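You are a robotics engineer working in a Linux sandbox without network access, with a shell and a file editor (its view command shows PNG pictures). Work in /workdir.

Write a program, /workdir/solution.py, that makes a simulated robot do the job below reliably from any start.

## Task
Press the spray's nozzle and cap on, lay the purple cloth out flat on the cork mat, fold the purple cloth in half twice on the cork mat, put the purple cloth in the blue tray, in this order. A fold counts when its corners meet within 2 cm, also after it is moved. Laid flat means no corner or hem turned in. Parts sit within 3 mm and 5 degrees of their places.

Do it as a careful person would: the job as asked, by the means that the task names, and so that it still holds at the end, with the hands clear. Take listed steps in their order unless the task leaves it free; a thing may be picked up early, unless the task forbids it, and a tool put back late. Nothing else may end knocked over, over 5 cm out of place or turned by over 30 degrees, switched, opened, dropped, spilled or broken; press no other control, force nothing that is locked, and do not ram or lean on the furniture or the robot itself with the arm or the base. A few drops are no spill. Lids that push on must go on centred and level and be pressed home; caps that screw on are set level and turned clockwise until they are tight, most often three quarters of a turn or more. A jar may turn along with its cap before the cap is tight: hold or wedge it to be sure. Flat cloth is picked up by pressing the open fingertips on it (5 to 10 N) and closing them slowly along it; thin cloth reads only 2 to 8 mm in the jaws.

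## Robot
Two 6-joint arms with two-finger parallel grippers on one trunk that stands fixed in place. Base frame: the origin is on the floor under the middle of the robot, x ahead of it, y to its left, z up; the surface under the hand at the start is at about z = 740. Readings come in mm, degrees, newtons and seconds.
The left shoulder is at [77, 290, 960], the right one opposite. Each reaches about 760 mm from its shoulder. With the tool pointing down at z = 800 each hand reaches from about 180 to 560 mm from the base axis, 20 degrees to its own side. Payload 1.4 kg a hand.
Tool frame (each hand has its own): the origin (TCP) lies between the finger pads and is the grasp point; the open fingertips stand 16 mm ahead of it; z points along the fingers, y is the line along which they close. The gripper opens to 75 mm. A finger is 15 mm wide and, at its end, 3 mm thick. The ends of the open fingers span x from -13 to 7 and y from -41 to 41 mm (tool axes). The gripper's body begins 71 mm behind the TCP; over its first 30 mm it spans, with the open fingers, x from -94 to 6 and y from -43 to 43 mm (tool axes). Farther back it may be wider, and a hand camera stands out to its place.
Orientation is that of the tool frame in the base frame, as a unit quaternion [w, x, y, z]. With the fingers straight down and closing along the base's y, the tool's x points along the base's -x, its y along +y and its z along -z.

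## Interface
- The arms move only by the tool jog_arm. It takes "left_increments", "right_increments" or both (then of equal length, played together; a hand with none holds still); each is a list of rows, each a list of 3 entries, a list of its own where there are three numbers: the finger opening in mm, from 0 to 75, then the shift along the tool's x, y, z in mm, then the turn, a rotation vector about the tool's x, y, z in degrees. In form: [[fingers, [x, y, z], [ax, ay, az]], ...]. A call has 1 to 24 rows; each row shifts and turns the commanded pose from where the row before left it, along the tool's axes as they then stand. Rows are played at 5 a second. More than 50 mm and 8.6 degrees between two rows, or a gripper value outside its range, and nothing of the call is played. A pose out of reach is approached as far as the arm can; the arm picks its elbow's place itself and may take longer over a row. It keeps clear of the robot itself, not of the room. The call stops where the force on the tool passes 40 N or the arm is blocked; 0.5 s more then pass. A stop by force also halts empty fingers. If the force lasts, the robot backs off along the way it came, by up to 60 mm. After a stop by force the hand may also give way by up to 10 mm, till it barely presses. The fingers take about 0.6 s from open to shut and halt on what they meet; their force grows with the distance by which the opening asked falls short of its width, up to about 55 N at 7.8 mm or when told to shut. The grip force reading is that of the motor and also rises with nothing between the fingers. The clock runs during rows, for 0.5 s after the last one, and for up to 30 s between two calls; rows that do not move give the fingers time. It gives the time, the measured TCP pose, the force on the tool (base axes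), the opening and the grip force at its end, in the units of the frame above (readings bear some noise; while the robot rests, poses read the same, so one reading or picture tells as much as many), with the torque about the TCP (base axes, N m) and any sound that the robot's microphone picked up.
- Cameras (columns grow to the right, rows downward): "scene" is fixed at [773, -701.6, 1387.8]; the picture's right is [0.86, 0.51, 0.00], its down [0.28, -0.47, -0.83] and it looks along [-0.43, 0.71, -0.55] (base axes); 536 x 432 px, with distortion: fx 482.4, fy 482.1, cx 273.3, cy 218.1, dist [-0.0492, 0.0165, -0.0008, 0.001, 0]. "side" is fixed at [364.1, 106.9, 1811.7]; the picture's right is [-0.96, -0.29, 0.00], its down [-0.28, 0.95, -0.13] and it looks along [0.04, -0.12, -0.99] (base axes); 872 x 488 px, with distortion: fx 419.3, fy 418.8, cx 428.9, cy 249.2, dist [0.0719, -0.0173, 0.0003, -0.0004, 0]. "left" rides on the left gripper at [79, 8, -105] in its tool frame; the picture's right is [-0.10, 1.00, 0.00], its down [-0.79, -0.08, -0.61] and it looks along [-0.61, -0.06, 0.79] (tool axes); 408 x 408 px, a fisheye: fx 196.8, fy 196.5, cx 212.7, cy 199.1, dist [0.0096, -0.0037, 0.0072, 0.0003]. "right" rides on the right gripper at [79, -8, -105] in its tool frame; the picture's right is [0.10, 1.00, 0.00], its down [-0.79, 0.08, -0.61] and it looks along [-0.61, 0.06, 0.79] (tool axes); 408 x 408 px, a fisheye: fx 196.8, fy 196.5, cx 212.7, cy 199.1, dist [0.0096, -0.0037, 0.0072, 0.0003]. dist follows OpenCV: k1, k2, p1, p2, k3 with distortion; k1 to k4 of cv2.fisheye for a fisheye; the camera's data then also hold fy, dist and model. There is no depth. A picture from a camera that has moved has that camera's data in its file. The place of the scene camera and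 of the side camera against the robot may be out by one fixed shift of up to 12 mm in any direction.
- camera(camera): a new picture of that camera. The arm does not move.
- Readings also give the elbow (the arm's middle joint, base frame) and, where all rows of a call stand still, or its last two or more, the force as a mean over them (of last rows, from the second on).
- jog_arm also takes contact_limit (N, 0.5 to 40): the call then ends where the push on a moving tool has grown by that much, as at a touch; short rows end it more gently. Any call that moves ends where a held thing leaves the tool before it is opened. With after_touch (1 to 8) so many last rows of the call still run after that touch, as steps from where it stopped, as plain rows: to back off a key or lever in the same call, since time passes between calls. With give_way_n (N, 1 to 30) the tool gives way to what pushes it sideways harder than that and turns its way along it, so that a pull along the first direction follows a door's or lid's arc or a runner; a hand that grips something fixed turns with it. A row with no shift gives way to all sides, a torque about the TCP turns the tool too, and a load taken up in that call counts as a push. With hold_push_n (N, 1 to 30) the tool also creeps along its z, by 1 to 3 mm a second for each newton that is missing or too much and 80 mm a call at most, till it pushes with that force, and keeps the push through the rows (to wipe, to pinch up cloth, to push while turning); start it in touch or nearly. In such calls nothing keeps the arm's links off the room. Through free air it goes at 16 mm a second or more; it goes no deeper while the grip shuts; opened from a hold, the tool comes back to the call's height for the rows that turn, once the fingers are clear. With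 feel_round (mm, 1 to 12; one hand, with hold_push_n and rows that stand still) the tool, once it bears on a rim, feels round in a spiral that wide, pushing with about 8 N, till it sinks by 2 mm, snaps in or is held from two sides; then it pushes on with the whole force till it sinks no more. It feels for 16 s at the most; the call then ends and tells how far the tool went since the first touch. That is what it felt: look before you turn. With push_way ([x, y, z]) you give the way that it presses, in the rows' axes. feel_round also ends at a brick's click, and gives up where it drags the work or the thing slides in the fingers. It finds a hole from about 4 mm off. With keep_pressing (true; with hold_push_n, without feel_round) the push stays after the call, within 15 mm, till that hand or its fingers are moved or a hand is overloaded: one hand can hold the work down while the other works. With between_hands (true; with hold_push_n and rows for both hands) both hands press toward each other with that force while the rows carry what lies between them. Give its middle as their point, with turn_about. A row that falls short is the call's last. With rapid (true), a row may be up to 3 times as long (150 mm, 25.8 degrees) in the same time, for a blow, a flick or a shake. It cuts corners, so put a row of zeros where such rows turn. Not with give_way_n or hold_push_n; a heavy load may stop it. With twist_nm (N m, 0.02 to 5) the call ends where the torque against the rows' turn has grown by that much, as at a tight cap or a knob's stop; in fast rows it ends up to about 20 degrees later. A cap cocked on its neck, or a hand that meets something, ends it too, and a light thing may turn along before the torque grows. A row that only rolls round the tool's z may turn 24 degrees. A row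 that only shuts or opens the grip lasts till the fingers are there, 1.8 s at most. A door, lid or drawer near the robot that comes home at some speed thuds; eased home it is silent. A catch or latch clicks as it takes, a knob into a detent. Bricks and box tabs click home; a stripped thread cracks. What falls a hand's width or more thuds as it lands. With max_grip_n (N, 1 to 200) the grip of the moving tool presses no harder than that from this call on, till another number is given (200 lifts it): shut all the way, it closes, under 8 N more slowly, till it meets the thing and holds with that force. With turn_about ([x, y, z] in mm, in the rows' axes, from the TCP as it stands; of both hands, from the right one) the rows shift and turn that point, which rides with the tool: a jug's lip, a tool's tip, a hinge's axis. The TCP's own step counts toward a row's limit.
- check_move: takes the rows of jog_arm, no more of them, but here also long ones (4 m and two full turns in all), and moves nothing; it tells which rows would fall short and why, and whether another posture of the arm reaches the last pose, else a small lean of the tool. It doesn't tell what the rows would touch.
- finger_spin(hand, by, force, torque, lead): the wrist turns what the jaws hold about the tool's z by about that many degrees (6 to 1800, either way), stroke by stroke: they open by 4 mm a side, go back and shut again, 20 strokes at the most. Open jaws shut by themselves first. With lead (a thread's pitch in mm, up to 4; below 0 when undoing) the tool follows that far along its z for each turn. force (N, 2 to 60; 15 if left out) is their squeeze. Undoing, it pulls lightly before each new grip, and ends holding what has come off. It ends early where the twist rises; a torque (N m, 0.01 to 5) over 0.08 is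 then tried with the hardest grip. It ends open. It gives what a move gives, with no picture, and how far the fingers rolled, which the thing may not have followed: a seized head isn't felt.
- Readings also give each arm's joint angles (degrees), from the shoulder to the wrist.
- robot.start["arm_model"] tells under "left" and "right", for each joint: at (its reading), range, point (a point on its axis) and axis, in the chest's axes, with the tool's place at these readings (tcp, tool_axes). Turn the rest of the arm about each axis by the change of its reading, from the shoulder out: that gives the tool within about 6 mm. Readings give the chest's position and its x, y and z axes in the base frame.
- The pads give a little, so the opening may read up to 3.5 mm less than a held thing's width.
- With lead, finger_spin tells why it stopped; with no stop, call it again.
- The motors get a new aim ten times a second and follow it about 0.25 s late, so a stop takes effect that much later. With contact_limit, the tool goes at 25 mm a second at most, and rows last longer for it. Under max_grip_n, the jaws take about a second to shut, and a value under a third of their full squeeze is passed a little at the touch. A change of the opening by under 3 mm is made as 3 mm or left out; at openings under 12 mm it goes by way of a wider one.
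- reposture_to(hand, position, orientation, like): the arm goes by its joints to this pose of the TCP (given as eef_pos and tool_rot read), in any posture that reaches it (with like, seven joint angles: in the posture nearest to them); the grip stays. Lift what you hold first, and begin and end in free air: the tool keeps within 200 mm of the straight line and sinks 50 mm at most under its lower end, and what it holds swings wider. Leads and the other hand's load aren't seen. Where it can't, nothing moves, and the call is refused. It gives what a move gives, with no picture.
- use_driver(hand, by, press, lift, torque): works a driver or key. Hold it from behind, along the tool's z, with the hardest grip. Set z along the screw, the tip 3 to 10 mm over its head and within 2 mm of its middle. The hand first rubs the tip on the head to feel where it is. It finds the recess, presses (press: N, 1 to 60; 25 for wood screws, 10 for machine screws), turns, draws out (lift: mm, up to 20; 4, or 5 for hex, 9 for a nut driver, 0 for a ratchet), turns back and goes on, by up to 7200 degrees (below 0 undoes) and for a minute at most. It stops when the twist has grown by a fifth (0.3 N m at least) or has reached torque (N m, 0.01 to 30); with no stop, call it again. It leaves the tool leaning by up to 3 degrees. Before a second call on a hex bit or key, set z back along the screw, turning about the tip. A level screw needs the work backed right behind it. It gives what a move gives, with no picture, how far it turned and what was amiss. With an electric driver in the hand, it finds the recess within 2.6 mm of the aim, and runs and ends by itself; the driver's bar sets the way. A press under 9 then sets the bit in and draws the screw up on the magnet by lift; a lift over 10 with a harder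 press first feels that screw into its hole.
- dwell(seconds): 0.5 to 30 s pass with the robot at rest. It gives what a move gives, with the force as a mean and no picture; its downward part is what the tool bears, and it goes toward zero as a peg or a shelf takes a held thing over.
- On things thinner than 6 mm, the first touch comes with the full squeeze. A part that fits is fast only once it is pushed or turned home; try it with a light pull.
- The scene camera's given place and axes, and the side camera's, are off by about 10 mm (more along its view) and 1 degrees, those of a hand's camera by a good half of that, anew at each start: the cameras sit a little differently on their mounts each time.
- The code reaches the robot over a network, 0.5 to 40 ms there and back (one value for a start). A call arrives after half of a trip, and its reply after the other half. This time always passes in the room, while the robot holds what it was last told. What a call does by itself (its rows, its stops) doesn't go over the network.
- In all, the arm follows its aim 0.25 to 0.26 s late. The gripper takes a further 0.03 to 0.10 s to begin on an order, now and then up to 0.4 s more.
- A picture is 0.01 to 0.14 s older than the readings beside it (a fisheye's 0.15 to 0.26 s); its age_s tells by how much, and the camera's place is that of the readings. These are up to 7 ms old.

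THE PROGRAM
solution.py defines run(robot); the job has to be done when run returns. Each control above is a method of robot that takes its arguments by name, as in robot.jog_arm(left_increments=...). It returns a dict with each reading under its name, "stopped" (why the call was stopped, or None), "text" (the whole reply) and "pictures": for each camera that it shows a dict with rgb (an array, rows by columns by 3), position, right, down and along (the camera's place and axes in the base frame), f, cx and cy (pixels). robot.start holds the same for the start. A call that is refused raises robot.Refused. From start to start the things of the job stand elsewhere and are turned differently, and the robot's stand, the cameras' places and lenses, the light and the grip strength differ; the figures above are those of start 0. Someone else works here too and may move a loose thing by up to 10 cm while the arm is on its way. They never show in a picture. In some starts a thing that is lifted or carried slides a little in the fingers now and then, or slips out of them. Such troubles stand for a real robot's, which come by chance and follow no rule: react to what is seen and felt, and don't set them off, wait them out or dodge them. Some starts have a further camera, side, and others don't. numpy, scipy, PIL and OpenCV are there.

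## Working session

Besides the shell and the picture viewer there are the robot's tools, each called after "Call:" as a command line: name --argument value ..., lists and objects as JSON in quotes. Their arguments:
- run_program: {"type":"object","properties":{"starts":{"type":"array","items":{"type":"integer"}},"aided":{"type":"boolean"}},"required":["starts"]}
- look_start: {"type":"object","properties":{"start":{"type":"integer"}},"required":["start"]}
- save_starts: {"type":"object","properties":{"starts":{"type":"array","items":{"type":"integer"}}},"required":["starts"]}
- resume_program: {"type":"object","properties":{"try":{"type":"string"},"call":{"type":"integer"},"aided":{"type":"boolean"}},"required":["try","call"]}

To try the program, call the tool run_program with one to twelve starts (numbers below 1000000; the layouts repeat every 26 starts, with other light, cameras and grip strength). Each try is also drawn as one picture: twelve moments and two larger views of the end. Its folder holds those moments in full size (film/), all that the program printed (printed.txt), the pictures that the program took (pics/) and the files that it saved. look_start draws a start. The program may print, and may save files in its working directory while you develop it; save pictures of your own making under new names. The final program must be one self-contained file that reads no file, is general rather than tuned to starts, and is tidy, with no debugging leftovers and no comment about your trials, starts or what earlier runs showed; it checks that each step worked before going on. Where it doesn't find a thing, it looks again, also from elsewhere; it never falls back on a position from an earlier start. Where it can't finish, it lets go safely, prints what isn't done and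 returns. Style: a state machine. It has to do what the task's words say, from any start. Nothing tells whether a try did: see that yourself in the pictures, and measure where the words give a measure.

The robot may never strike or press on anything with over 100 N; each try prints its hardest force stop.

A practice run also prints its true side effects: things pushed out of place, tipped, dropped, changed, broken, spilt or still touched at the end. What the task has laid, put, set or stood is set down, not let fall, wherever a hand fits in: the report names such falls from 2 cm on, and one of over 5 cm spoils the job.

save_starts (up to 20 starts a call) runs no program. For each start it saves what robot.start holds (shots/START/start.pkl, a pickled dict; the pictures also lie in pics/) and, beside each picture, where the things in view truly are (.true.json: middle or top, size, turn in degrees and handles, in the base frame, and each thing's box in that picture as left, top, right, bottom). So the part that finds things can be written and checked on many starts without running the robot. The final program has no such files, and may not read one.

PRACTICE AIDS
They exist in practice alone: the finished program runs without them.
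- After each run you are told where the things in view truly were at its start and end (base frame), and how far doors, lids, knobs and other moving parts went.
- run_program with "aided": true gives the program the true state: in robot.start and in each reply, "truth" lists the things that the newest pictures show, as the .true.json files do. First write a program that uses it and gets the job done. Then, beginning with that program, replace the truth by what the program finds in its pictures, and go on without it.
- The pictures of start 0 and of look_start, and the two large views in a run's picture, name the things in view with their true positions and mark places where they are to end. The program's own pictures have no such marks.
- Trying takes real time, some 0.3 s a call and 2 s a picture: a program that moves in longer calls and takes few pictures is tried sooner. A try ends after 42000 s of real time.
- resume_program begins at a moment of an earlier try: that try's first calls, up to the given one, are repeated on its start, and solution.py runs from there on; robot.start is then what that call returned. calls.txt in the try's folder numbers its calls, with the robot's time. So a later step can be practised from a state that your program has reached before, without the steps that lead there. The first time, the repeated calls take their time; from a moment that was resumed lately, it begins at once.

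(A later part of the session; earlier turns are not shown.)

Call:
run_program --starts '[54,56,59,60,61,63,64,66,71,72,74,76]' --aided true

```text
start 54: the program ran to its end; ended at 2029 s after 1304 calls; force stops 0; side effects: none; picture: runs/140_start54/film.png
truly, at the start (base frame, mm): screen spray bottle middle [296.0, -282.0, 797.0], turned -51.0 degrees; black spray nozzle middle [410.0, -270.0, 748.0], turned 41.0 degrees; teal spray cap middle [606.0, -227.0, 753.0], turned -101.0 degrees; purple cloth middle [356.0, 263.0, 757.0], its own corners [[438.0, 274.0, 742.0], [401.0, 203.0, 741.0], [280.0, 263.0, 741.0], [301.0, 387.0, 741.0]], 32% lying open; cork mat top [388.0, -20.0, 743.0], turned -90.0 degrees; blue tray top [583.0, 310.0, 744.0], turned -90.0 degrees; new display middle [341.0, -406.0, 755.0], turned -90.0 degrees; cracked display middle [408.0, -557.0, 775.0], turned -90.0 degrees; blue keypad cover middle [408.0, -583.0, 777.0], turned -90.0 degrees; small parts board middle [413.0, -406.0, 746.0], turned -90.0 degrees; blue tray middle [583.0, 310.0, 755.0], turned -90.0 degrees; red scrap tray middle [413.0, -751.0, 752.0], turned -90.0 degrees; keypad cellphone leaflet middle [647.0, -583.0, 873.0], turned -90.0 degrees
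truly, at the end (base frame, mm): screen spray bottle middle [295.0, -281.0, 797.0], turned -51.0 degrees; teal spray cap middle [295.0, -281.0, 850.0], turned -42.0 degrees; purple cloth middle [418.0, -37.0, 745.0], its own corners [[564.0, -182.0, 752.0], [274.0, -181.0, 751.0], [272.0, 112.0, 748.0], [558.0, 103.0, 744.0]], 98% lying open; cork mat top [388.0, -20.0, 743.0], turned -90.0 degrees; blue tray top [583.0, 310.0, 744.0], turned -90.0 degrees; new display middle [341.0, -406.0, 755.0], turned -90.0 degrees; small parts board middle [413.0, -406.0, 746.0], turned -90.0 degrees; blue tray middle [583.0, 310.0, 755.0], turned -90.0 degrees

start 56: the program ran to its end; ended at 2004 s after 1252 calls; force stops 0; side effects: none; picture: runs/140_start56/film.png
truly, at the start (base frame, mm): screen spray bottle middle [515.0, -283.0, 797.0], turned 98.0 degrees; black spray nozzle middle [438.0, -335.0, 748.0], turned 107.0 degrees; teal spray cap middle [590.0, -305.0, 753.0], turned -175.0 degrees; purple cloth middle [493.0, 298.0, 759.0], its own corners [[562.0, 332.0, 746.0], [539.0, 253.0, 741.0], [437.0, 276.0, 741.0], [420.0, 395.0, 741.0]], 26% lying open; cork mat top [538.0, -70.0, 743.0], turned -90.0 degrees; blue tray top [733.0, 260.0, 744.0], turned -90.0 degrees; new display middle [491.0, -456.0, 755.0], turned -90.0 degrees; cracked display middle [558.0, -607.0, 775.0], turned -90.0 degrees; blue keypad cover middle [558.0, -633.0, 777.0], turned -90.0 degrees; small parts board middle [563.0, -456.0, 746.0], turned -90.0 degrees
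truly, at the end (base frame, mm): screen spray bottle middle [515.0, -283.0, 797.0], turned 98.0 degrees; teal spray cap middle [515.0, -283.0, 850.0], turned -39.0 degrees; purple cloth middle [458.0, -65.0, 758.0], its own corners [[445.0, -89.0, 757.0], [480.0, -204.0, 755.0], [514.0, -23.0, 744.0], [376.0, -82.0, 750.0]], 27% lying open; cork mat top [538.0, -70.0, 743.0], turned -90.0 degrees; blue tray top [734.0, 265.0, 744.0], turned -91.0 degrees; new display middle [491.0, -456.0, 755.0], turned -90.0 degrees; small parts board middle [563.0, -456.0, 746.0], turned -90.0 degrees

start 59: the program ran to its end; ended at 2009 s after 1375 calls; force stops 0; side effects: none; picture: runs/140_start59/film.png
truly, at the start (base frame, mm): screen spray bottle middle [505.0, -296.0, 797.0], turned -22.0 degrees; black spray nozzle middle [681.0, -186.0, 748.0], turned -71.0 degrees; teal spray cap middle [388.0, -263.0, 753.0], turned 121.0 degrees; purple cloth middle [397.0, 373.0, 760.0], its own corners [[476.0, 394.0, 754.0], [451.0, 316.0, 742.0], [315.0, 346.0, 741.0], [345.0, 479.0, 743.0]], 28% lying open; cork mat top [438.0, -20.0, 743.0], turned -90.0 degrees; blue tray top [633.0, 310.0, 744.0], turned -90.0 degrees; new display middle [391.0, -406.0, 755.0], turned -90.0 degrees; cracked display middle [458.0, -557.0, 775.0], turned -90.0 degrees; blue keypad cover middle [458.0, -583.0, 777.0], turned -90.0 degrees; small parts board middle [463.0, -406.0, 746.0], turned -90.0 degrees; red scrap tray middle [463.0, -751.0, 752.0], turned -90.0 degrees; blue tray middle [633.0, 310.0, 755.0], turned -90.0 degrees
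truly, at the end (base frame, mm): screen spray bottle middle [505.0, -296.0, 797.0], turned -22.0 degrees; teal spray cap middle [505.0, -296.0, 850.0], turned -88.0 degrees; purple cloth middle [371.0, -66.0, 753.0], its own corners [[441.0, -132.0, 744.0], [435.0, -130.0, 753.0], [448.0, -108.0, 746.0], [440.0, -126.0, 754.0]], 25% lying open; cork mat top [438.0, -20.0, 743.0], turned -90.0 degrees; blue tray top [632.0, 320.0, 744.0], turned -93.0 degrees; small parts board middle [463.0, -406.0, 746.0], turned -90.0 degrees; blue tray middle [632.0, 320.0, 755.0], turned -93.0 degrees; cracked display middle [458.0, -557.0, 775.0], turned -90.0 degrees; blue keypad cover middle [458.0, -583.0, 777.0], turned -90.0 degrees

start 60: the program ran to its end; ended at 2023 s after 1346 calls; force stops 0; side effects: none; picture: runs/140_start60/film.png
truly, at the start (base frame, mm): screen spray bottle middle [421.0, -311.0, 797.0], turned 146.0 degrees; black spray nozzle middle [319.0, -321.0, 748.0], turned -52.0 degrees; teal spray cap middle [642.0, -341.0, 753.0], turned -154.0 degrees; purple cloth middle [400.0, 219.0, 758.0], its own corners [[483.0, 238.0, 741.0], [443.0, 160.0, 741.0], [324.0, 205.0, 741.0], [348.0, 337.0, 741.0]], 30% lying open; cork mat top [438.0, -70.0, 743.0], turned -90.0 degrees; blue tray top [633.0, 260.0, 744.0], turned -90.0 degrees; new display middle [391.0, -456.0, 755.0], turned -90.0 degrees; cracked display middle [458.0, -607.0, 775.0], turned -90.0 degrees; small parts board middle [463.0, -456.0, 746.0], turned -90.0 degrees; blue keypad cover middle [458.0, -633.0, 777.0], turned -90.0 degrees; blue tray middle [633.0, 260.0, 755.0], turned -90.0 degrees
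truly, at the end (base frame, mm): screen spray bottle middle [421.0, -312.0, 797.0], turned 146.0 degrees; teal spray cap middle [421.0, -312.0, 850.0], turned -87.0 degrees; purple cloth middle [369.0, -10.0, 751.0], its own corners [[297.0, -145.0, 744.0], [465.0, 13.0, 748.0], [501.0, 15.0, 744.0], [286.0, -105.0, 744.0]], 35% lying open; cork mat top [438.0, -70.0, 743.0], turned -90.0 degrees; blue tray top [633.0, 260.0, 744.0], turned -90.0 degrees; new display middle [391.0, -456.0, 755.0], turned -90.0 degrees; small parts board middle [463.0, -456.0, 746.0], turned -90.0 degrees; blue tray middle [633.0, 260.0, 755.0], turned -90.0 degrees

start 61: the program ran to its end; ended at 2005 s after 1353 calls; force stops 0; side effects: none; picture: runs/140_start61/film.png
truly, at the start (base frame, mm): screen spray bottle middle [411.0, -402.0, 797.0], turned 3.0 degrees; black spray nozzle middle [370.0, -285.0, 748.0], turned 41.0 degrees; teal spray cap middle [592.0, -337.0, 753.0], turned -72.0 degrees; purple cloth middle [469.0, 280.0, 760.0], its own corners [[550.0, 273.0, 742.0], [493.0, 208.0, 741.0], [391.0, 303.0, 741.0], [492.0, 371.0, 741.0]], 26% lying open; cork mat top [538.0, -70.0, 743.0], turned -90.0 degrees; blue tray top [733.0, 260.0, 744.0], turned -90.0 degrees; new display middle [491.0, -456.0, 755.0], turned -90.0 degrees; cracked display middle [558.0, -607.0, 775.0], turned -90.0 degrees; blue keypad cover middle [558.0, -633.0, 777.0], turned -90.0 degrees; small parts board middle [563.0, -456.0, 746.0], turned -90.0 degrees
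truly, at the end (base frame, mm): screen spray bottle middle [411.0, -402.0, 797.0], turned 3.0 degrees; teal spray cap middle [411.0, -402.0, 850.0], turned -68.0 degrees; purple cloth middle [462.0, -110.0, 757.0], its own corners [[508.0, -214.0, 744.0], [485.0, -184.0, 752.0], [540.0, 31.0, 745.0], [508.0, -223.0, 750.0]], 31% lying open; cork mat top [538.0, -70.0, 743.0], turned -90.0 degrees; blue tray top [733.0, 262.0, 744.0], turned -90.0 degrees; new display middle [491.0, -456.0, 755.0], turned -90.0 degrees; small parts board middle [563.0, -456.0, 746.0], turned -90.0 degrees; cracked display middle [558.0, -607.0, 775.0], turned -90.0 degrees

start 63: the program ran to its end; ended at 433 s after 314 calls; force stops 0; side effects: none; picture: runs/140_start63/film.png
truly, at the start (base frame, mm): screen spray bottle middle [592.0, -276.0, 797.0], turned 165.0 degrees; black spray nozzle middle [410.0, -289.0, 748.0], turned -45.0 degrees; teal spray cap middle [365.0, -291.0, 753.0], turned 80.0 degrees; purple cloth middle [426.0, 291.0, 759.0], its own corners [[509.0, 291.0, 741.0], [466.0, 215.0, 741.0], [359.0, 305.0, 741.0], [449.0, 389.0, 741.0]], 27% lying open; cork mat top [488.0, -20.0, 743.0], turned -90.0 degrees; blue tray top [683.0, 310.0, 744.0], turned -90.0 degrees; new display middle [441.0, -406.0, 755.0], turned -90.0 degrees; cracked display middle [508.0, -557.0, 775.0], turned -90.0 degrees; blue keypad cover middle [508.0, -583.0, 777.0], turned -90.0 degrees; small parts board middle [513.0, -406.0, 746.0], turned -90.0 degrees
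truly, at the end (base frame, mm): screen spray bottle middle [592.0, -276.0, 797.0], turned 165.0 degrees; black spray nozzle middle [407.0, -244.0, 747.0], turned 82.0 degrees; teal spray cap middle [365.0, -291.0, 753.0], turned 80.0 degrees; purple cloth middle [426.0, 291.0, 759.0], its own corners [[509.0, 291.0, 741.0], [466.0, 215.0, 741.0], [359.0, 305.0, 741.0], [449.0, 389.0, 741.0]], 27% lying open; cork mat top [488.0, -20.0, 743.0], turned -90.0 degrees; blue tray top [683.0, 310.0, 744.0], turned -90.0 degrees; new display middle [441.0, -406.0, 755.0], turned -90.0 degrees; small parts board middle [513.0, -406.0, 746.0], turned -90.0 degrees; cracked display middle [508.0, -557.0, 775.0], turned -90.0 degrees

start 64: the program ran to its end; ended at 2013 s after 1393 calls; force stops 0; side effects: none; picture: runs/140_start64/film.png
truly, at the start (base frame, mm): screen spray bottle middle [421.0, -286.0, 797.0], turned 59.0 degrees; black spray nozzle middle [697.0, -268.0, 748.0], turned -175.0 degrees; teal spray cap middle [569.0, -238.0, 753.0], turned 137.0 degrees; purple cloth middle [417.0, 320.0, 758.0], its own corners [[500.0, 334.0, 741.0], [463.0, 258.0, 742.0], [326.0, 312.0, 741.0], [362.0, 434.0, 741.0]], 30% lying open; cork mat top [488.0, -20.0, 743.0], turned -90.0 degrees; blue tray top [683.0, 310.0, 744.0], turned -90.0 degrees; new display middle [441.0, -406.0, 755.0], turned -90.0 degrees; cracked display middle [508.0, -557.0, 775.0], turned -90.0 degrees; blue keypad cover middle [508.0, -583.0, 777.0], turned -90.0 degrees; small parts board middle [513.0, -406.0, 746.0], turned -90.0 degrees
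truly, at the end (base frame, mm): screen spray bottle middle [420.0, -285.0, 797.0], turned 59.0 degrees; teal spray cap middle [420.0, -285.0, 850.0], turned 109.0 degrees; purple cloth middle [533.0, 9.0, 752.0], its own corners [[623.0, -153.0, 749.0], [396.0, -24.0, 744.0], [598.0, 119.0, 744.0], [621.0, 136.0, 758.0]], 53% lying open; cork mat top [488.0, -20.0, 743.0], turned -90.0 degrees; blue tray top [683.0, 310.0, 744.0], turned -90.0 degrees; blue tray middle [683.0, 310.0, 755.0], turned -90.0 degrees; small parts board middle [513.0, -406.0, 746.0], turned -90.0 degrees; new display middle [441.0, -406.0, 755.0], turned -90.0 degrees; cracked display middle [508.0, -557.0, 775.0], turned -90.0 degrees; blue keypad cover middle [508.0, -583.0, 777.0], turned -90.0 degrees

start 66: the program ran to its end; ended at 2026 s after 1319 calls; force stops 0; side effects: none; picture: runs/140_start66/film.png
truly, at the start (base frame, mm): screen spray bottle middle [409.0, -350.0, 797.0], turned 107.0 degrees; black spray nozzle middle [627.0, -317.0, 748.0], turned -90.0 degrees; teal spray cap middle [512.0, -310.0, 753.0], turned -104.0 degrees; purple cloth middle [468.0, 234.0, 758.0], its own corners [[550.0, 239.0, 741.0], [497.0, 161.0, 742.0], [394.0, 242.0, 741.0], [462.0, 338.0, 741.0]], 26% lying open; cork mat top [538.0, -70.0, 743.0], turned -90.0 degrees; blue tray top [733.0, 260.0, 744.0], turned -90.0 degrees; new display middle [491.0, -456.0, 755.0], turned -90.0 degrees; cracked display middle [558.0, -607.0, 775.0], turned -90.0 degrees; small parts board middle [563.0, -456.0, 746.0], turned -90.0 degrees; blue keypad cover middle [558.0, -633.0, 777.0], turned -90.0 degrees
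truly, at the end (base frame, mm): screen spray bottle middle [411.0, -353.0, 797.0], turned 105.0 degrees; teal spray cap middle [411.0, -353.0, 850.0], turned -20.0 degrees; purple cloth middle [537.0, -48.0, 747.0], its own corners [[657.0, -62.0, 746.0], [683.0, 70.0, 752.0], [405.0, 86.0, 761.0], [392.0, -148.0, 768.0]], 74% lying open; cork mat top [538.0, -70.0, 743.0], turned -90.0 degrees; blue tray top [735.0, 265.0, 744.0], turned -91.0 degrees; blue tray middle [735.0, 265.0, 755.0], turned -91.0 degrees

start 71: the program ran to its end; ended at 680 s after 539 calls; force stops 0; side effects: none; picture: runs/140_start71/film.png
truly, at the start (base frame, mm): screen spray bottle middle [672.0, -320.0, 797.0], turned -100.0 degrees; black spray nozzle middle [499.0, -357.0, 748.0], turned 77.0 degrees; teal spray cap middle [400.0, -345.0, 753.0], turned -159.0 degrees; purple cloth middle [443.0, 279.0, 760.0], its own corners [[512.0, 337.0, 746.0], [509.0, 250.0, 741.0], [369.0, 229.0, 741.0], [363.0, 367.0, 741.0]], 28% lying open; cork mat top [488.0, -70.0, 743.0], turned -90.0 degrees; blue tray top [683.0, 260.0, 744.0], turned -90.0 degrees; new display middle [441.0, -456.0, 755.0], turned -90.0 degrees; cracked display middle [508.0, -607.0, 775.0], turned -90.0 degrees; small parts board middle [513.0, -456.0, 746.0], turned -90.0 degrees; blue keypad cover middle [508.0, -633.0, 777.0], turned -90.0 degrees
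truly, at the end (base frame, mm): screen spray bottle middle [674.0, -319.0, 797.0], turned -103.0 degrees; black spray nozzle middle [389.0, -171.0, 750.0], turned 55.0 degrees; teal spray cap middle [400.0, -345.0, 753.0], turned -159.0 degrees; purple cloth middle [443.0, 279.0, 760.0], its own corners [[512.0, 337.0, 746.0], [509.0, 250.0, 741.0], [369.0, 229.0, 741.0], [363.0, 367.0, 741.0]], 28% lying open; cork mat top [488.0, -70.0, 743.0], turned -90.0 degrees; blue tray top [683.0, 260.0, 744.0], turned -90.0 degrees; new display middle [441.0, -456.0, 755.0], turned -90.0 degrees; small parts board middle [513.0, -456.0, 746.0], turned -90.0 degrees

start 72: the program ran to its end; ended at 2023 s after 1434 calls; force stops 0; side effects: none; picture: runs/140_start72/film.png
truly, at the start (base frame, mm): screen spray bottle middle [487.0, -238.0, 797.0], turned 52.0 degrees; black spray nozzle middle [279.0, -306.0, 748.0], turned 18.0 degrees; teal spray cap middle [317.0, -258.0, 753.0], turned 170.0 degrees; purple cloth middle [396.0, 328.0, 759.0], its own corners [[471.0, 355.0, 751.0], [472.0, 278.0, 745.0], [332.0, 305.0, 741.0], [322.0, 425.0, 741.0]], 29% lying open; cork mat top [438.0, 30.0, 743.0], turned -90.0 degrees; blue tray top [633.0, 360.0, 744.0], turned -90.0 degrees; new display middle [391.0, -356.0, 755.0], turned -90.0 degrees; cracked display middle [458.0, -507.0, 775.0], turned -90.0 degrees; blue keypad cover middle [458.0, -533.0, 777.0], turned -90.0 degrees; small parts board middle [463.0, -356.0, 746.0], turned -90.0 degrees; red scrap tray middle [463.0, -701.0, 752.0], turned -90.0 degrees; blue tray middle [633.0, 360.0, 755.0], turned -90.0 degrees
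truly, at the end (base frame, mm): screen spray bottle middle [487.0, -240.0, 797.0], turned 52.0 degrees; teal spray cap middle [487.0, -240.0, 850.0], turned -150.0 degrees; purple cloth middle [446.0, 33.0, 745.0], its own corners [[304.0, 180.0, 744.0], [306.0, -115.0, 744.0], [592.0, -107.0, 756.0], [584.0, 175.0, 744.0]], 96% lying open; cork mat top [438.0, 30.0, 743.0], turned -90.0 degrees; blue tray top [633.0, 360.0, 744.0], turned -90.0 degrees; blue tray middle [633.0, 360.0, 755.0], turned -90.0 degrees; small parts board middle [463.0, -356.0, 746.0], turned -90.0 degrees; new display middle [391.0, -356.0, 755.0], turned -90.0 degrees; cracked display middle [458.0, -507.0, 775.0], turned -90.0 degrees; blue keypad cover middle [458.0, -533.0, 777.0], turned -90.0 degrees; keypad cellphone leaflet middle [697.0, -533.0, 873.0], turned -90.0 degrees

start 74: the program ran to its end; ended at 2029 s after 1263 calls; force stops 0; side effects: none; picture: runs/140_start74/film.png
truly, at the start (base frame, mm): screen spray bottle middle [430.0, -356.0, 797.0], turned 12.0 degrees; black spray nozzle middle [617.0, -338.0, 748.0], turned -179.0 degrees; teal spray cap middle [500.0, -283.0, 753.0], turned -92.0 degrees; purple cloth middle [455.0, 290.0, 759.0], its own corners [[534.0, 314.0, 741.0], [505.0, 236.0, 741.0], [391.0, 260.0, 742.0], [380.0, 394.0, 741.0]], 28% lying open; cork mat top [538.0, -70.0, 743.0], turned -90.0 degrees; blue tray top [733.0, 260.0, 744.0], turned -90.0 degrees; new display middle [491.0, -456.0, 755.0], turned -90.0 degrees; cracked display middle [558.0, -607.0, 775.0], turned -90.0 degrees; blue keypad cover middle [558.0, -633.0, 777.0], turned -90.0 degrees; small parts board middle [563.0, -456.0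, 746.0], turned -90.0 degrees
truly, at the end (base frame, mm): screen spray bottle middle [427.0, -357.0, 797.0], turned 11.0 degrees; teal spray cap middle [427.0, -357.0, 850.0], turned -88.0 degrees; purple cloth middle [489.0, 0.0, 748.0], its own corners [[535.0, 168.0, 742.0], [652.0, -78.0, 748.0], [393.0, -185.0, 750.0], [366.0, 75.0, 748.0]], 82% lying open; cork mat top [538.0, -70.0, 743.0], turned -90.0 degrees; blue tray top [733.0, 262.0, 744.0], turned -90.0 degrees; new display middle [491.0, -456.0, 755.0], turned -90.0 degrees; small parts board middle [563.0, -456.0, 746.0], turned -90.0 degrees; blue tray middle [733.0, 262.0, 755.0], turned -90.0 degrees

start 76: the program ran to its end; ended at 2001 s after 1308 calls; force stops 0; side effects: none; picture: runs/140_start76/film.png
truly, at the start (base frame, mm): screen spray bottle middle [491.0, -282.0, 797.0], turned 170.0 degrees; black spray nozzle middle [417.0, -315.0, 748.0], turned -79.0 degrees; teal spray cap middle [336.0, -267.0, 753.0], turned 73.0 degrees; purple cloth middle [449.0, 335.0, 761.0], its own corners [[523.0, 326.0, 750.0], [482.0, 254.0, 746.0], [388.0, 341.0, 741.0], [456.0, 447.0, 741.0]], 25% lying open; cork mat top [488.0, -20.0, 743.0], turned -90.0 degrees; blue tray top [683.0, 310.0, 744.0], turned -90.0 degrees; new display middle [441.0, -406.0, 755.0], turned -90.0 degrees; cracked display middle [508.0, -557.0, 775.0], turned -90.0 degrees; blue keypad cover middle [508.0, -583.0, 777.0], turned -90.0 degrees; small parts board middle [513.0, -406.0, 746.0], turned -90.0 degrees
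truly, at the end (base frame, mm): screen spray bottle middle [493.0, -282.0, 797.0], turned 170.0 degrees; teal spray cap middle [493.0, -282.0, 850.0], turned -122.0 degrees; purple cloth middle [462.0, 8.0, 746.0], its own corners [[602.0, -140.0, 744.0], [323.0, -128.0, 746.0], [326.0, 152.0, 752.0], [579.0, 139.0, 748.0]], 92% lying open; cork mat top [488.0, -20.0, 743.0], turned -90.0 degrees; blue tray top [683.0, 311.0, 744.0], turned -90.0 degrees; new display middle [441.0, -406.0, 755.0], turned -90.0 degrees; small parts board middle [513.0, -406.0, 746.0], turned -90.0 degrees; blue tray middle [683.0, 311.0, 755.0], turned -90.0 degrees
```

```bash
cd /workdir; tools/py tools/hist.py 140 | cut -c1-420; for s in 63 71; do echo == $s; grep -v "^   *CAL\|^cal" runs/140_start$s/dev.txt | cut -c1-210 | tail -n +8 | head -90; done
```

```text
54: !e_is_not_where_it_was_seen !_way_(it_left_the_fingers) |6sp 715s M1(8,13)  25/27>[33,36] !gers_did_not_get_the_cloth |15sp 1620s M1(21,36) |2sp 1765s M1(30,16)  x>None |4sp
56: |7sp 739s M1(3,17)  24/25>[28,30] !e_is_now_the_measured_one) !e_is_now_the_measured_one) !e_is_now_the_measured_one) |22sp
59: !_fingers_missed_the_nozzle !e_is_not_where_it_was_seen !_fingers_missed_the_nozzle |4sp 768s M1(5,14)  25/26>[38,39] |5sp 1133s M1(28,70) |2sp 1277s M1(27,23)  45/45>[45,46] |10sp 1916s M1(17,15)  |0sp
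60: !p_is_not_where_it_was_seen |4sp 596s M1(18,8) !e_is_now_the_measured_one) |4sp 865s M1(25,11)  x>None |5sp 1207s M1(34,23) |4sp 1457s M1(34,14) |6sp 1837s M1(28,23)  24/26>[43,44] !se_is_now_the_measured_one !did_not_get_over_the_cloth |4sp
61: |4sp 489s M1(13,21)  21/32>[28,29] |8sp 1015s M1(19,2)  11/16>[16,18] P 10/13>[12,14] TOW 17/19>[18,20] DONE |3sp 1306s M1(10,6)  17/17>[21,26] P 16/17>[29,30] |3sp 1557s M1(10,10)  13/16>[20,23] P 11/14>[17,18] TOW 7/13>[15,17] DONE |3sp 1864s M1(3,18)  34/34>[32,32] |1sp
63: !slipped_out_of_the_fingers !open_end_is_not_to_be_seen !open_end_is_not_to_be_seen !open_end_is_not_to_be_seen !open_end_is_not_to_be_seen !open_end_is_not_to_be_seen !open_end_is_not_to_be_seen !open_end_is_not_to_be_seen !open_end_is_not_to_be_seen |0sp
64: !slipped_out_of_the_fingers !slipped_out_of_the_fingers |3sp 666s M1(6,14)  28/37>[29,30] |5sp 1009s M1(19,8)  142/142>[19,26] P 142/142>[21,28] |5sp 1410s M1(20,19) |1sp 1505s M1(25,37) |2sp 1668s M1(21,15) |4sp 1922s M1(14,14) |1sp
66: !e_is_not_where_it_was_seen |4sp 579s M1(17,6)  18/25>[26,31] |2sp 748s M1(11,2) !the_cloth_left_the_fingers |9sp 1305s M1(7,14)  16/23>[14,23] P 15/18>[20,24] !e_is_now_the_measured_one) |7sp 1785s !e_is_now_the_measured_one) !gers_did_not_get_the_cloth |4sp
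71: !t_did_not_go_on_the_bottle !open_end_is_not_to_be_seen !open_end_is_not_to_be_seen !open_end_is_not_to_be_seen !open_end_is_not_to_be_seen !open_end_is_not_to_be_seen !open_end_is_not_to_be_seen !open_end_is_not_to_be_seen !open_end_is_not_to_be_seen |0sp
72: !slipped_out_of_the_fingers !e_is_not_where_it_was_seen !slipped_out_of_the_fingers !slipped_out_of_the_fingers |3sp 676s M1(33,15) |5sp 972s M1(8,18)  21/22>[5,9] P 22/23>[7,10] TOW 21/21>[11,17] |6sp 1446s M1(35,17)  !rs_did_not_get_both_layers M1(49,17) |2sp 1687s M1(26,17) |2sp 1830s M1(36,16) |3sp
74: !e_is_not_where_it_was_seen |4sp 602s M1(10,5)  34/34>[39,43] !_way_(it_left_the_fingers) |24sp
76: !e_is_not_where_it_was_seen !gers_did_not_get_the_cloth |8sp 796s M1(7,22)  28/30>[17,18] P 28/29>[17,19] TOW 20/21>[15,17] DONE |4sp 1141s M1(7,18)  13/20>[11,14] P 18/18>[18,19] TOW 23/23>[7,10] DONE |6sp 1639s M1(10,5) |6sp
== 63
[63]    inspect [ 413.1 -313.7  748. ] [ 0.  0. -1.] [1.0, 1.0]
[63]     seen [('nozzle', [413.9, -313.2, 748.0], -45.0, 0)]
[63]       end -0.93 0.9 0.98
[63]       end -0.93 0.9 1.01
[63] STATE take_part 77.8
[63]    take (0, 20) 32.42 0.22
[66]       close nozzle [ 413.9 -315.2  748. ] 1.0 True
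[69]       close nozzle [ 413.6 -315.1  748. ] 1.0 True
[72]       close nozzle [ 413.5 -314.8  748. ] 1.0 True
[73]       sink 0.0 [ 1.   0.5 19.8] [0.4 0.1 0.7] False
[74]       sink 0.0 [ 0.5 -0.1 17.8] [-0.4  0.3  0.6] False
[75]       sink 0.0 [ 0.6 -0.2 14.5] [-0.1 -0.3  0.8] False
[76]       sink 0.0 [ 0.8  0.1 11.8] [-0.3 -0.1  0.7] False
[77]       sink 0.0 [-0.4 -0.3  8.4] [ 0.1 -0.   1. ] False
[78]       sink 0.0 [-0.6  0.   5.1] [-0.1 -0.3  0.7] False
[79]       sink 0.0 [-0.6 -0.3  1.8] [-0.3 -0.   0.7] False
[80]       sink 0.0 [-0.7  0.4  0.1] [-0.6 -0.3  0.7] False
[82]    grasp [ 413.6 -314.1  748.2] 1.0 [-0.7 -0.3 -0.1]
[85]    edge 0.64
[85]    closed 13.0 0.73 [ 3.7 -0.  11.5]
[86] STATE push_part 100.1
[86]    push (-5, 20) 76.05
[88] STOP jog_arm stopped in row 5 (right hand): the held thing left the tool; the commanded pose is now the measured one
[88] TEXT heard: thud
[90]       close bottle [ 596.5 -295.6  783.5] 0.4 True
[93]       close bottle [ 600.3 -296.3  783.5] 0.41 True
[96]       close bottle [ 597.7 -297.1  783.5] 0.42 True
[96] FAILED the nozzle slipped out of the fingers
[96] STATE recover 109.1
[98] STATE find_parts 112.3
[108]    find Cap [([368.3, -316.5, 753.0], 1.0), ([604.3, -292.5, 758.0], 0.82), ([604.6, -292.2, 758.0], 0.76), ([604.4, -292.4, 758.0], 0.82)]
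[108]    find Bottle [([596.6, -296.7, 783.5], 0.52)]
[108]    find Nozzle [([409.6, -269.2, 747.0], 0.97), ([862.3, -209.3, 747.0], 0.22), ([801.3, -285.0, 748.0], 0.44), ([276.1, -13.1, 748.0], 0.09), ([281.6, -162.0, 748.0], 0.32), ([455.1, -439.5, 748.0], 0.47
[108]     found [('bottle', [595.5, -295.8, 797.0], 165.0, 0), ('nozzle', [409.8, -268.3, 747.0], 82.0, 88), ('cap', [369.0, -316.4, 753.0], 80.0, 90)]
[108] STATE inspect_part 122.7
[114]    inspect [ 409.4 -269.   747. ] [ 1.  -0.2  0. ] [1.0, 1.0]
[114]     seen [('nozzle', [409.8, -268.3, 747.0], 82.0, 88)]
[117]    inspect [ 409.4 -268.9  747. ] [ 1.  -0.2  0. ] [1.0, 1.0, 1.0]
[117]     seen [('nozzle', [409.8, -268.3, 747.0], 82.0, 88)]
[120]    inspect [ 409.3 -269.   747. ] [ 1.  -0.2  0. ] [1.0, 1.0, 1.0, 0.9]
[120]     seen [('nozzle', [409.8, -268.3, 747.0], 82.0, 88)]
[124]    inspect [ 409.3 -269.   747. ] [ 1.  -0.2  0. ] [1.0, 1.0, 1.0, 0.9, 0.99]
[124]     seen [('nozzle', [409.8, -268.3, 747.0], 82.0, 88)]
[124] FAILED the nozzle's open end is not to be seen
[124] STATE recover 150.8
[125] STATE find_parts 153.2
[135]    find Cap [([368.4, -316.4, 753.0], 1.0), ([604.4, -292.8, 758.0], 0.8), ([604.3, -292.7, 758.0], 0.79), ([604.3, -292.9, 758.0], 0.81)]
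[135]    find Bottle [([596.4, -296.9, 783.5], 0.5)]
[135]    find Nozzle [([409.5, -269.2, 747.0], 0.99), ([866.2, -216.2, 748.0], 0.23), ([805.4, -280.4, 747.0], 0.42), ([444.3, -439.6, 748.0], 0.4)]
[135]     found [('bottle', [595.5, -295.8, 797.0], 165.0, 0), ('nozzle', [409.8, -268.3, 747.0], 82.0, 88), ('cap', [369.0, -316.4, 753.0], 80.0, 90)]
[135] STATE inspect_part 163.6
[141]    inspect [ 409.5 -269.   747. ] [ 1.  -0.2  0. ] [1.0, 1.0]
[141]     seen [('nozzle', [409.8, -268.3, 747.0], 82.0, 88)]
[144]    inspect [ 409.5 -269.   747. ] [ 1.  -0.2  0. ] [1.0, 1.0, 1.0]
[144]     seen [('nozzle', [409.8, -268.3, 747.0], 82.0, 88)]
[147]    inspect [ 409.3 -269.   747. ] [ 1.  -0.1  0. ] [1.0, 1.0, 1.0, 0.9]
[147]     seen [('nozzle', [409.8, -268.3, 747.0], 82.0, 88)]
[151]    inspect [ 409.2 -269.   747. ] [ 1.  -0.1  0. ] [1.0, 1.0, 1.0, 0.91, 0.98]
[151]     seen [('nozzle', [409.8, -268.3, 747.0], 82.0, 88)]
[151] FAILED the nozzle's open end is not to be seen
[151] STATE recover 189.9
[152] STATE find_parts 192.2
[162]    find Cap [([368.8, -316.4, 753.0], 1.0), ([604.4, -292.8, 758.0], 0.79), ([604.1, -292.7, 758.0], 0.78), ([604.4, -292.3, 758.0], 0.78)]
[162]    find Bottle [([596.1, -296.6, 783.5], 0.55)]
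[162]    find Nozzle [([409.6, -268.8, 747.0], 1.0), ([866.7, -216.2, 748.0], 0.24), ([801.6, -284.7, 748.0], 0.39), ([281.5, -161.5, 748.0], 0.3), ([444.5, -439.1, 748.0], 0.44)]
[162]     found [('bottle', [595.5, -295.8, 797.0], 165.0, 0), ('nozzle', [409.8, -268.3, 747.0], 82.0, 88), ('cap', [369.0, -316.4, 753.0], 80.0, 90)]
[162] STATE inspect_part 202.6
[168]    inspect [ 409.3 -269.   747. ] [ 1.  -0.2  0. ] [1.0, 1.0]
[168]     seen [('nozzle', [409.8, -268.3, 747.0], 82.0, 88)]
[171]    inspect [ 409.4 -268.8  747. ] [ 1.  -0.2  0. ] [1.0, 1.0, 1.0]
[171]     seen [('nozzle', [409.8, -268.3, 747.0], 82.0, 88)]
[174]    inspect [ 409.3 -269.   747. ] [ 1.  -0.1  0. ] [1.0, 1.0, 1.0, 0.91]
[174]     seen [('nozzle', [409.8, -268.3, 747.0], 82.0, 88)]
[178]    inspect [ 409.1 -269.   747. ] [ 1.  -0.1  0. ] [1.0, 1.0, 1.0, 0.9, 1.0]
[178]     seen [('nozzle', [409.8, -268.3, 747.0], 82.0, 88)]
[178] FAILED the nozzle's open end is not to be seen
[178] STATE recover 229.6
[179] STATE find_parts 231.8
[189]    find Cap [([368.8, -316.5, 753.0], 1.0), ([604.4, -292.7, 758.0], 0.79), ([604.5, -292.7, 758.0], 0.79)]
[189]    find Bottle [([596.5, -296.5, 783.5], 0.55)]
[189]    find Nozzle [([409.6, -268.8, 747.0], 1.0), ([866.2, -216.2, 748.0], 0.23), ([801.6, -284.8, 748.0], 0.38), ([276.2, -10.8, 748.0], 0.32), ([455.2, -439.3, 748.0], 0.45)]
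[189]     found [('bottle', [595.5, -295.8, 797.0], 165.0, 0), ('nozzle', [409.8, -268.3, 747.0], 82.0, 88), ('cap', [369.0, -316.4, 753.0], 80.0, 90)]
[189] STATE inspect_part 242.3
[195]    inspect [ 409.6 -269.   747. ] [ 1.  -0.2  0. ] [1.0, 1.0]
[195]     seen [('nozzle', [409.8, -268.3, 747.0], 82.0, 88)]
[198]    inspect [ 409.6 -269.   747. ] [ 1.  -0.2  0. ] [1.0, 1.0, 1.0]
[198]     seen [('nozzle', [409.8, -268.3, 747.0], 82.0, 88)]
[201]    inspect [ 409.4 -269.1  747. ] [ 1.  -0.2  0. ] [1.0, 1.0, 1.0, 0.92]
[201]     seen [('nozzle', [409.8, -268.3, 747.0], 82.0, 88)]
[205]    inspect [ 409.3 -269.1  747. ] [ 1.  -0.2  0. ] [1.0, 1.0, 1.0, 0.92, 0.98]
== 71
[60]    inspect [ 503.4 -350.5  748. ] [ 0.  0. -1.] [1.0, 1.0]
[60]     seen [('nozzle', [503.5, -349.9, 748.0], 77.0, 0)]
[60]       end -0.86 0.9 1.04
[60]       end -0.85 0.9 1.01
[60] STATE take_part 70.6
[60]    take (9, 38) 82.96 1.65
[63]       close nozzle [ 504.3 -350.4  748. ] 1.0 True
[66]       close nozzle [ 502.7 -350.7  748. ] 1.0 True
[69]       close nozzle [ 502.7 -350.8  748.4] 1.0 False
[70]       sink 0.0 [ 0.8 -0.6 19.1] [0.1 0.1 0.7] False
[71]       sink 0.0 [ 0.9 -0.5 17.2] [-0.  -0.1  0.6] False
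[72]       sink 0.0 [ 0.9 -0.7 13.7] [ 0.2 -0.1  0.7] False
[73]       sink 0.0 [ 0.9  0.4 10.8] [0.3 0.1 0.8] False
[74]       sink 0.0 [ 0.  -0.4  7.3] [-0.3  0.1  0.7] False
[75]       sink 0.0 [-0.1  0.3  4.1] [-0.6 -0.1  0.8] False
[76]       sink 0.0 [0.1 0.5 0.6] [-0.8  0.5  0.5] False
[77]       sink 0.0 [0.1 0.  0.4] [-1.1  0.5  0.6] False
[79]    grasp [ 502.8 -350.5  748.9] 1.0 [ 0.1 -0.3  0. ]
[82]    edge -0.07
[82]    closed 12.6 0.69 [ 4.4  0.  12.2]
[83] STATE push_part 92.3
[83]    push (-19, 38) 165.91
[87]       close bottle [ 690.3 -314.4  783.5] 0.53 True
[90]       close bottle [ 699.6 -317.2  783.5] 0.82 True
[93]       close bottle [ 690.6 -316.   783.5] 0.86 True
[93]       slid [-0.  0. -0.] 0.74
[93]    MISALIGN ahead 1.0 side 0.8 z -2.8 (-19, 37)
[94]       sink 0.0 [ 2.8  0.1 16.6] [2.9 0.1 0.2] False
[95]       sink 0.0 [ 2.8  0.7 15.7] [2.8 0.6 0.9] False
[96]       sink 0.0 [ 1.9 -0.6 14.6] [3.1 0.3 2.3] False
[97]       sink 0.0 [ 3.3 -0.2 16.4] [-1.4 -0.2  0.5] False
[98]       sink 0.0 [ 2.   0.4 13.4] [ 2.2 -0.   3.8] False
[99]       sink 0.0 [ 1.2  0.2 12.8] [2.  0.2 4.6] False
[100]       sink 0.0 [ 2.5 -0.8 12.6] [1.2 0.1 5.9] False
[101]       sink 0.0 [ 3.1 -0.6 12. ] [1.1 0.3 6.6] False
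[102]       sink 0.0 [ 3.5 -0.4 11.7] [1.1 0.6 6.9] False
[103]       sink 0.0 [ 3.8 -1.3 10.9] [0.4 0.1 6.6] False
[104]       sink 0.0 [ 3.3 -0.2 10.5] [-1.6  0.5  7.6] False
[105]       sink 0.0 [ 2.6 -0.1  9.8] [-2.7  0.1  7.8] False
[106]       sink 0.0 [ 3.6 -0.9  9.4] [-2.1  0.4  9.9] False
[107]       sink 0.0 [ 4.3 -1.   9.2] [-1.6  0.1 11.1] False
[108]       sink 0.0 [ 5.1 -1.   8.9] [-0.9  0.1 12.7] False
[109]       sink 0.0 [ 2.6 -0.8  8.1] [-3.2  0.5 11.9] False
[110]       sink 0.0 [ 3.1 -1.1  6.9] [-1.5  0.1 14.7] False
[111]       sink 0.0 [ 4.1 -0.6  6.6] [-1.  -0.4 15.4] False
[112]       sink 0.0 [ 5.1 -0.5  6. ] [-1.6  0.5 15.5] False
[113]       sink 0.0 [ 2.  -0.2  0.8] [-0.8  0.2 13.4] False
[114]       sink 0.0 [ 2.   0.5 -1.3] [ 0.5 -0.2  9.5] False
[114]    touched -13.03
[115]       sink 0.0 [ -9.3   1.  -12.2] [-0.4 -0.2  7.4] False
[115]    pushed 0.0 7.42 -10.87 -18.2 False
[115]     pushed [('nozzle', [673.4, -311.6, 844.0], 55.0, 52), ('bottle', [662.4, -307.6, 800.0], -100.0, 15)]
[121]       sink 0.0 [-4.4  0.4 -0.9] [3.1 0.  0.4] False
[123]       slid [-1.9 -0.  -2.5] 0.79
[123]    MISALIGN ahead -1.2 side 1.2 z -1.2 (-20, 37)
[124]       sink 0.0 [-1.1 -0.4 33.1] [-2.1  0.  -0.4] False
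[125]       sink 0.0 [-1.7 -0.3 30.6] [-1.6 -0.1 -0.2] False
[126]       sink 0.0 [-0.7  0.1 29. ] [-2.9 -0.1 -0.1] False
[127]       sink 0.0 [ 0.8  0.1 27.8] [-2.2  0.1  0.1] False
[128]       sink 0.0 [ 0.5 -0.4 26.3] [-0.   0.2  0.7] False
[129]       sink 0.0 [-0.1 -0.3 22.8] [-0.2 -0.1  0.6] False
[130]       sink 0.0 [-1.2 -0.  18.1] [1.7 0.3 0.6] False
[131]       sink 0.0 [-0.6 -0.  17. ] [1.1 0.1 0.8] False
[132]       sink 0.0 [ 1.1 -0.  14.6] [ 1.1 -0.2  2.3] False
[133]       sink 4.2 [ 5.  -0.1 17.1] [ 2.3 -0.2  4.7] False
[133]    touched 5.37
[134]       sink 5.2 [ 2.5 -0.4 16.4] [ 1.1 -0.4  5.8] False
[135]       sink 5.4 [-1.7 -0.4 14.3] [-1.2  0.2  6. ] False
[136]       sink 6.2 [-0.8  0.  14.6] [-2.7 -0.2  6.7] False
[137]       sink 9.4 [ 1.5 -0.6 15.8] [-2.8  0.2 10. ] False
[138]       sink 12.5 [ 1.3 -0.3 16.3] [-1.3  0.4 13. ] False
[139]       sink 12.2 [ 0.6 -0.2 15.3] [-3.2  0.5 12.8] False
[140]       sink 14.8 [ 1.9  0.2 15.1] [-1.5  0.3 15.3] False
[141]       sink 13.8 [ 1.1 -1.8 13.1] [-1.5  0.1 14.4] False
[142]       sink 14.8 [ 1.9 -0.1 11.7] [ 0.4 -0.9 15.3] False
[143]       sink 13.9 [ 1.9 -0.7  9.8] [-0.5 -0.5 14.4] False
[144]       sink 15.3 [ 2.7 -1.   9.2] [ 0.2 -0.5 15.9] False
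[145]       sink 15.6 [ 3.1 -0.3  6.1] [ 1.9 -1.1 16.2] False
[146]       sink 16.2 [-2.4  0.6 -0.3] [ 2.9 -0.6 16.7] False
[147]       sink 15.0 [ 3.4 -0.4 -1.8] [ 1.6 -1.3 15.6] False
[147]    pushed 2.0 15.59 -26.85 -15.78 False
[147]     pushed [('nozzle', [682.4, -314.5, 856.0], 86.0, 131), ('bottle', [675.4, -311.6, 797.0], -100.0, 2)]
[153]       sink 0.0 [-6.6  2.5 -2.7] [-1.8 -0.2 -0.1] False
[155]       slid [-4.8 -0.1 -6.9] 0.46
[155]    MISALIGN ahead -1.8 side 0.9 z 0.4 (-19, 35)
[156]       sink 0.0 [-5.1  0.8 32.7] [-3.8 -0.1 -0.1] False
[157]       sink 0.0 [-3.2  1.8 30.4] [-3.  -0.1 -0. ] False
[158]       sink 0.0 [-2.2  0.6 21.4] [ 1.7 -0.2 -0.4] False
[159]       sink 0.0 [-1.   0.4 19.7] [3.2 0.1 0.4] False
[160]       sink 0.0 [-0.5  0.2 17.5] [ 2.9 -0.1  0.5] False
```

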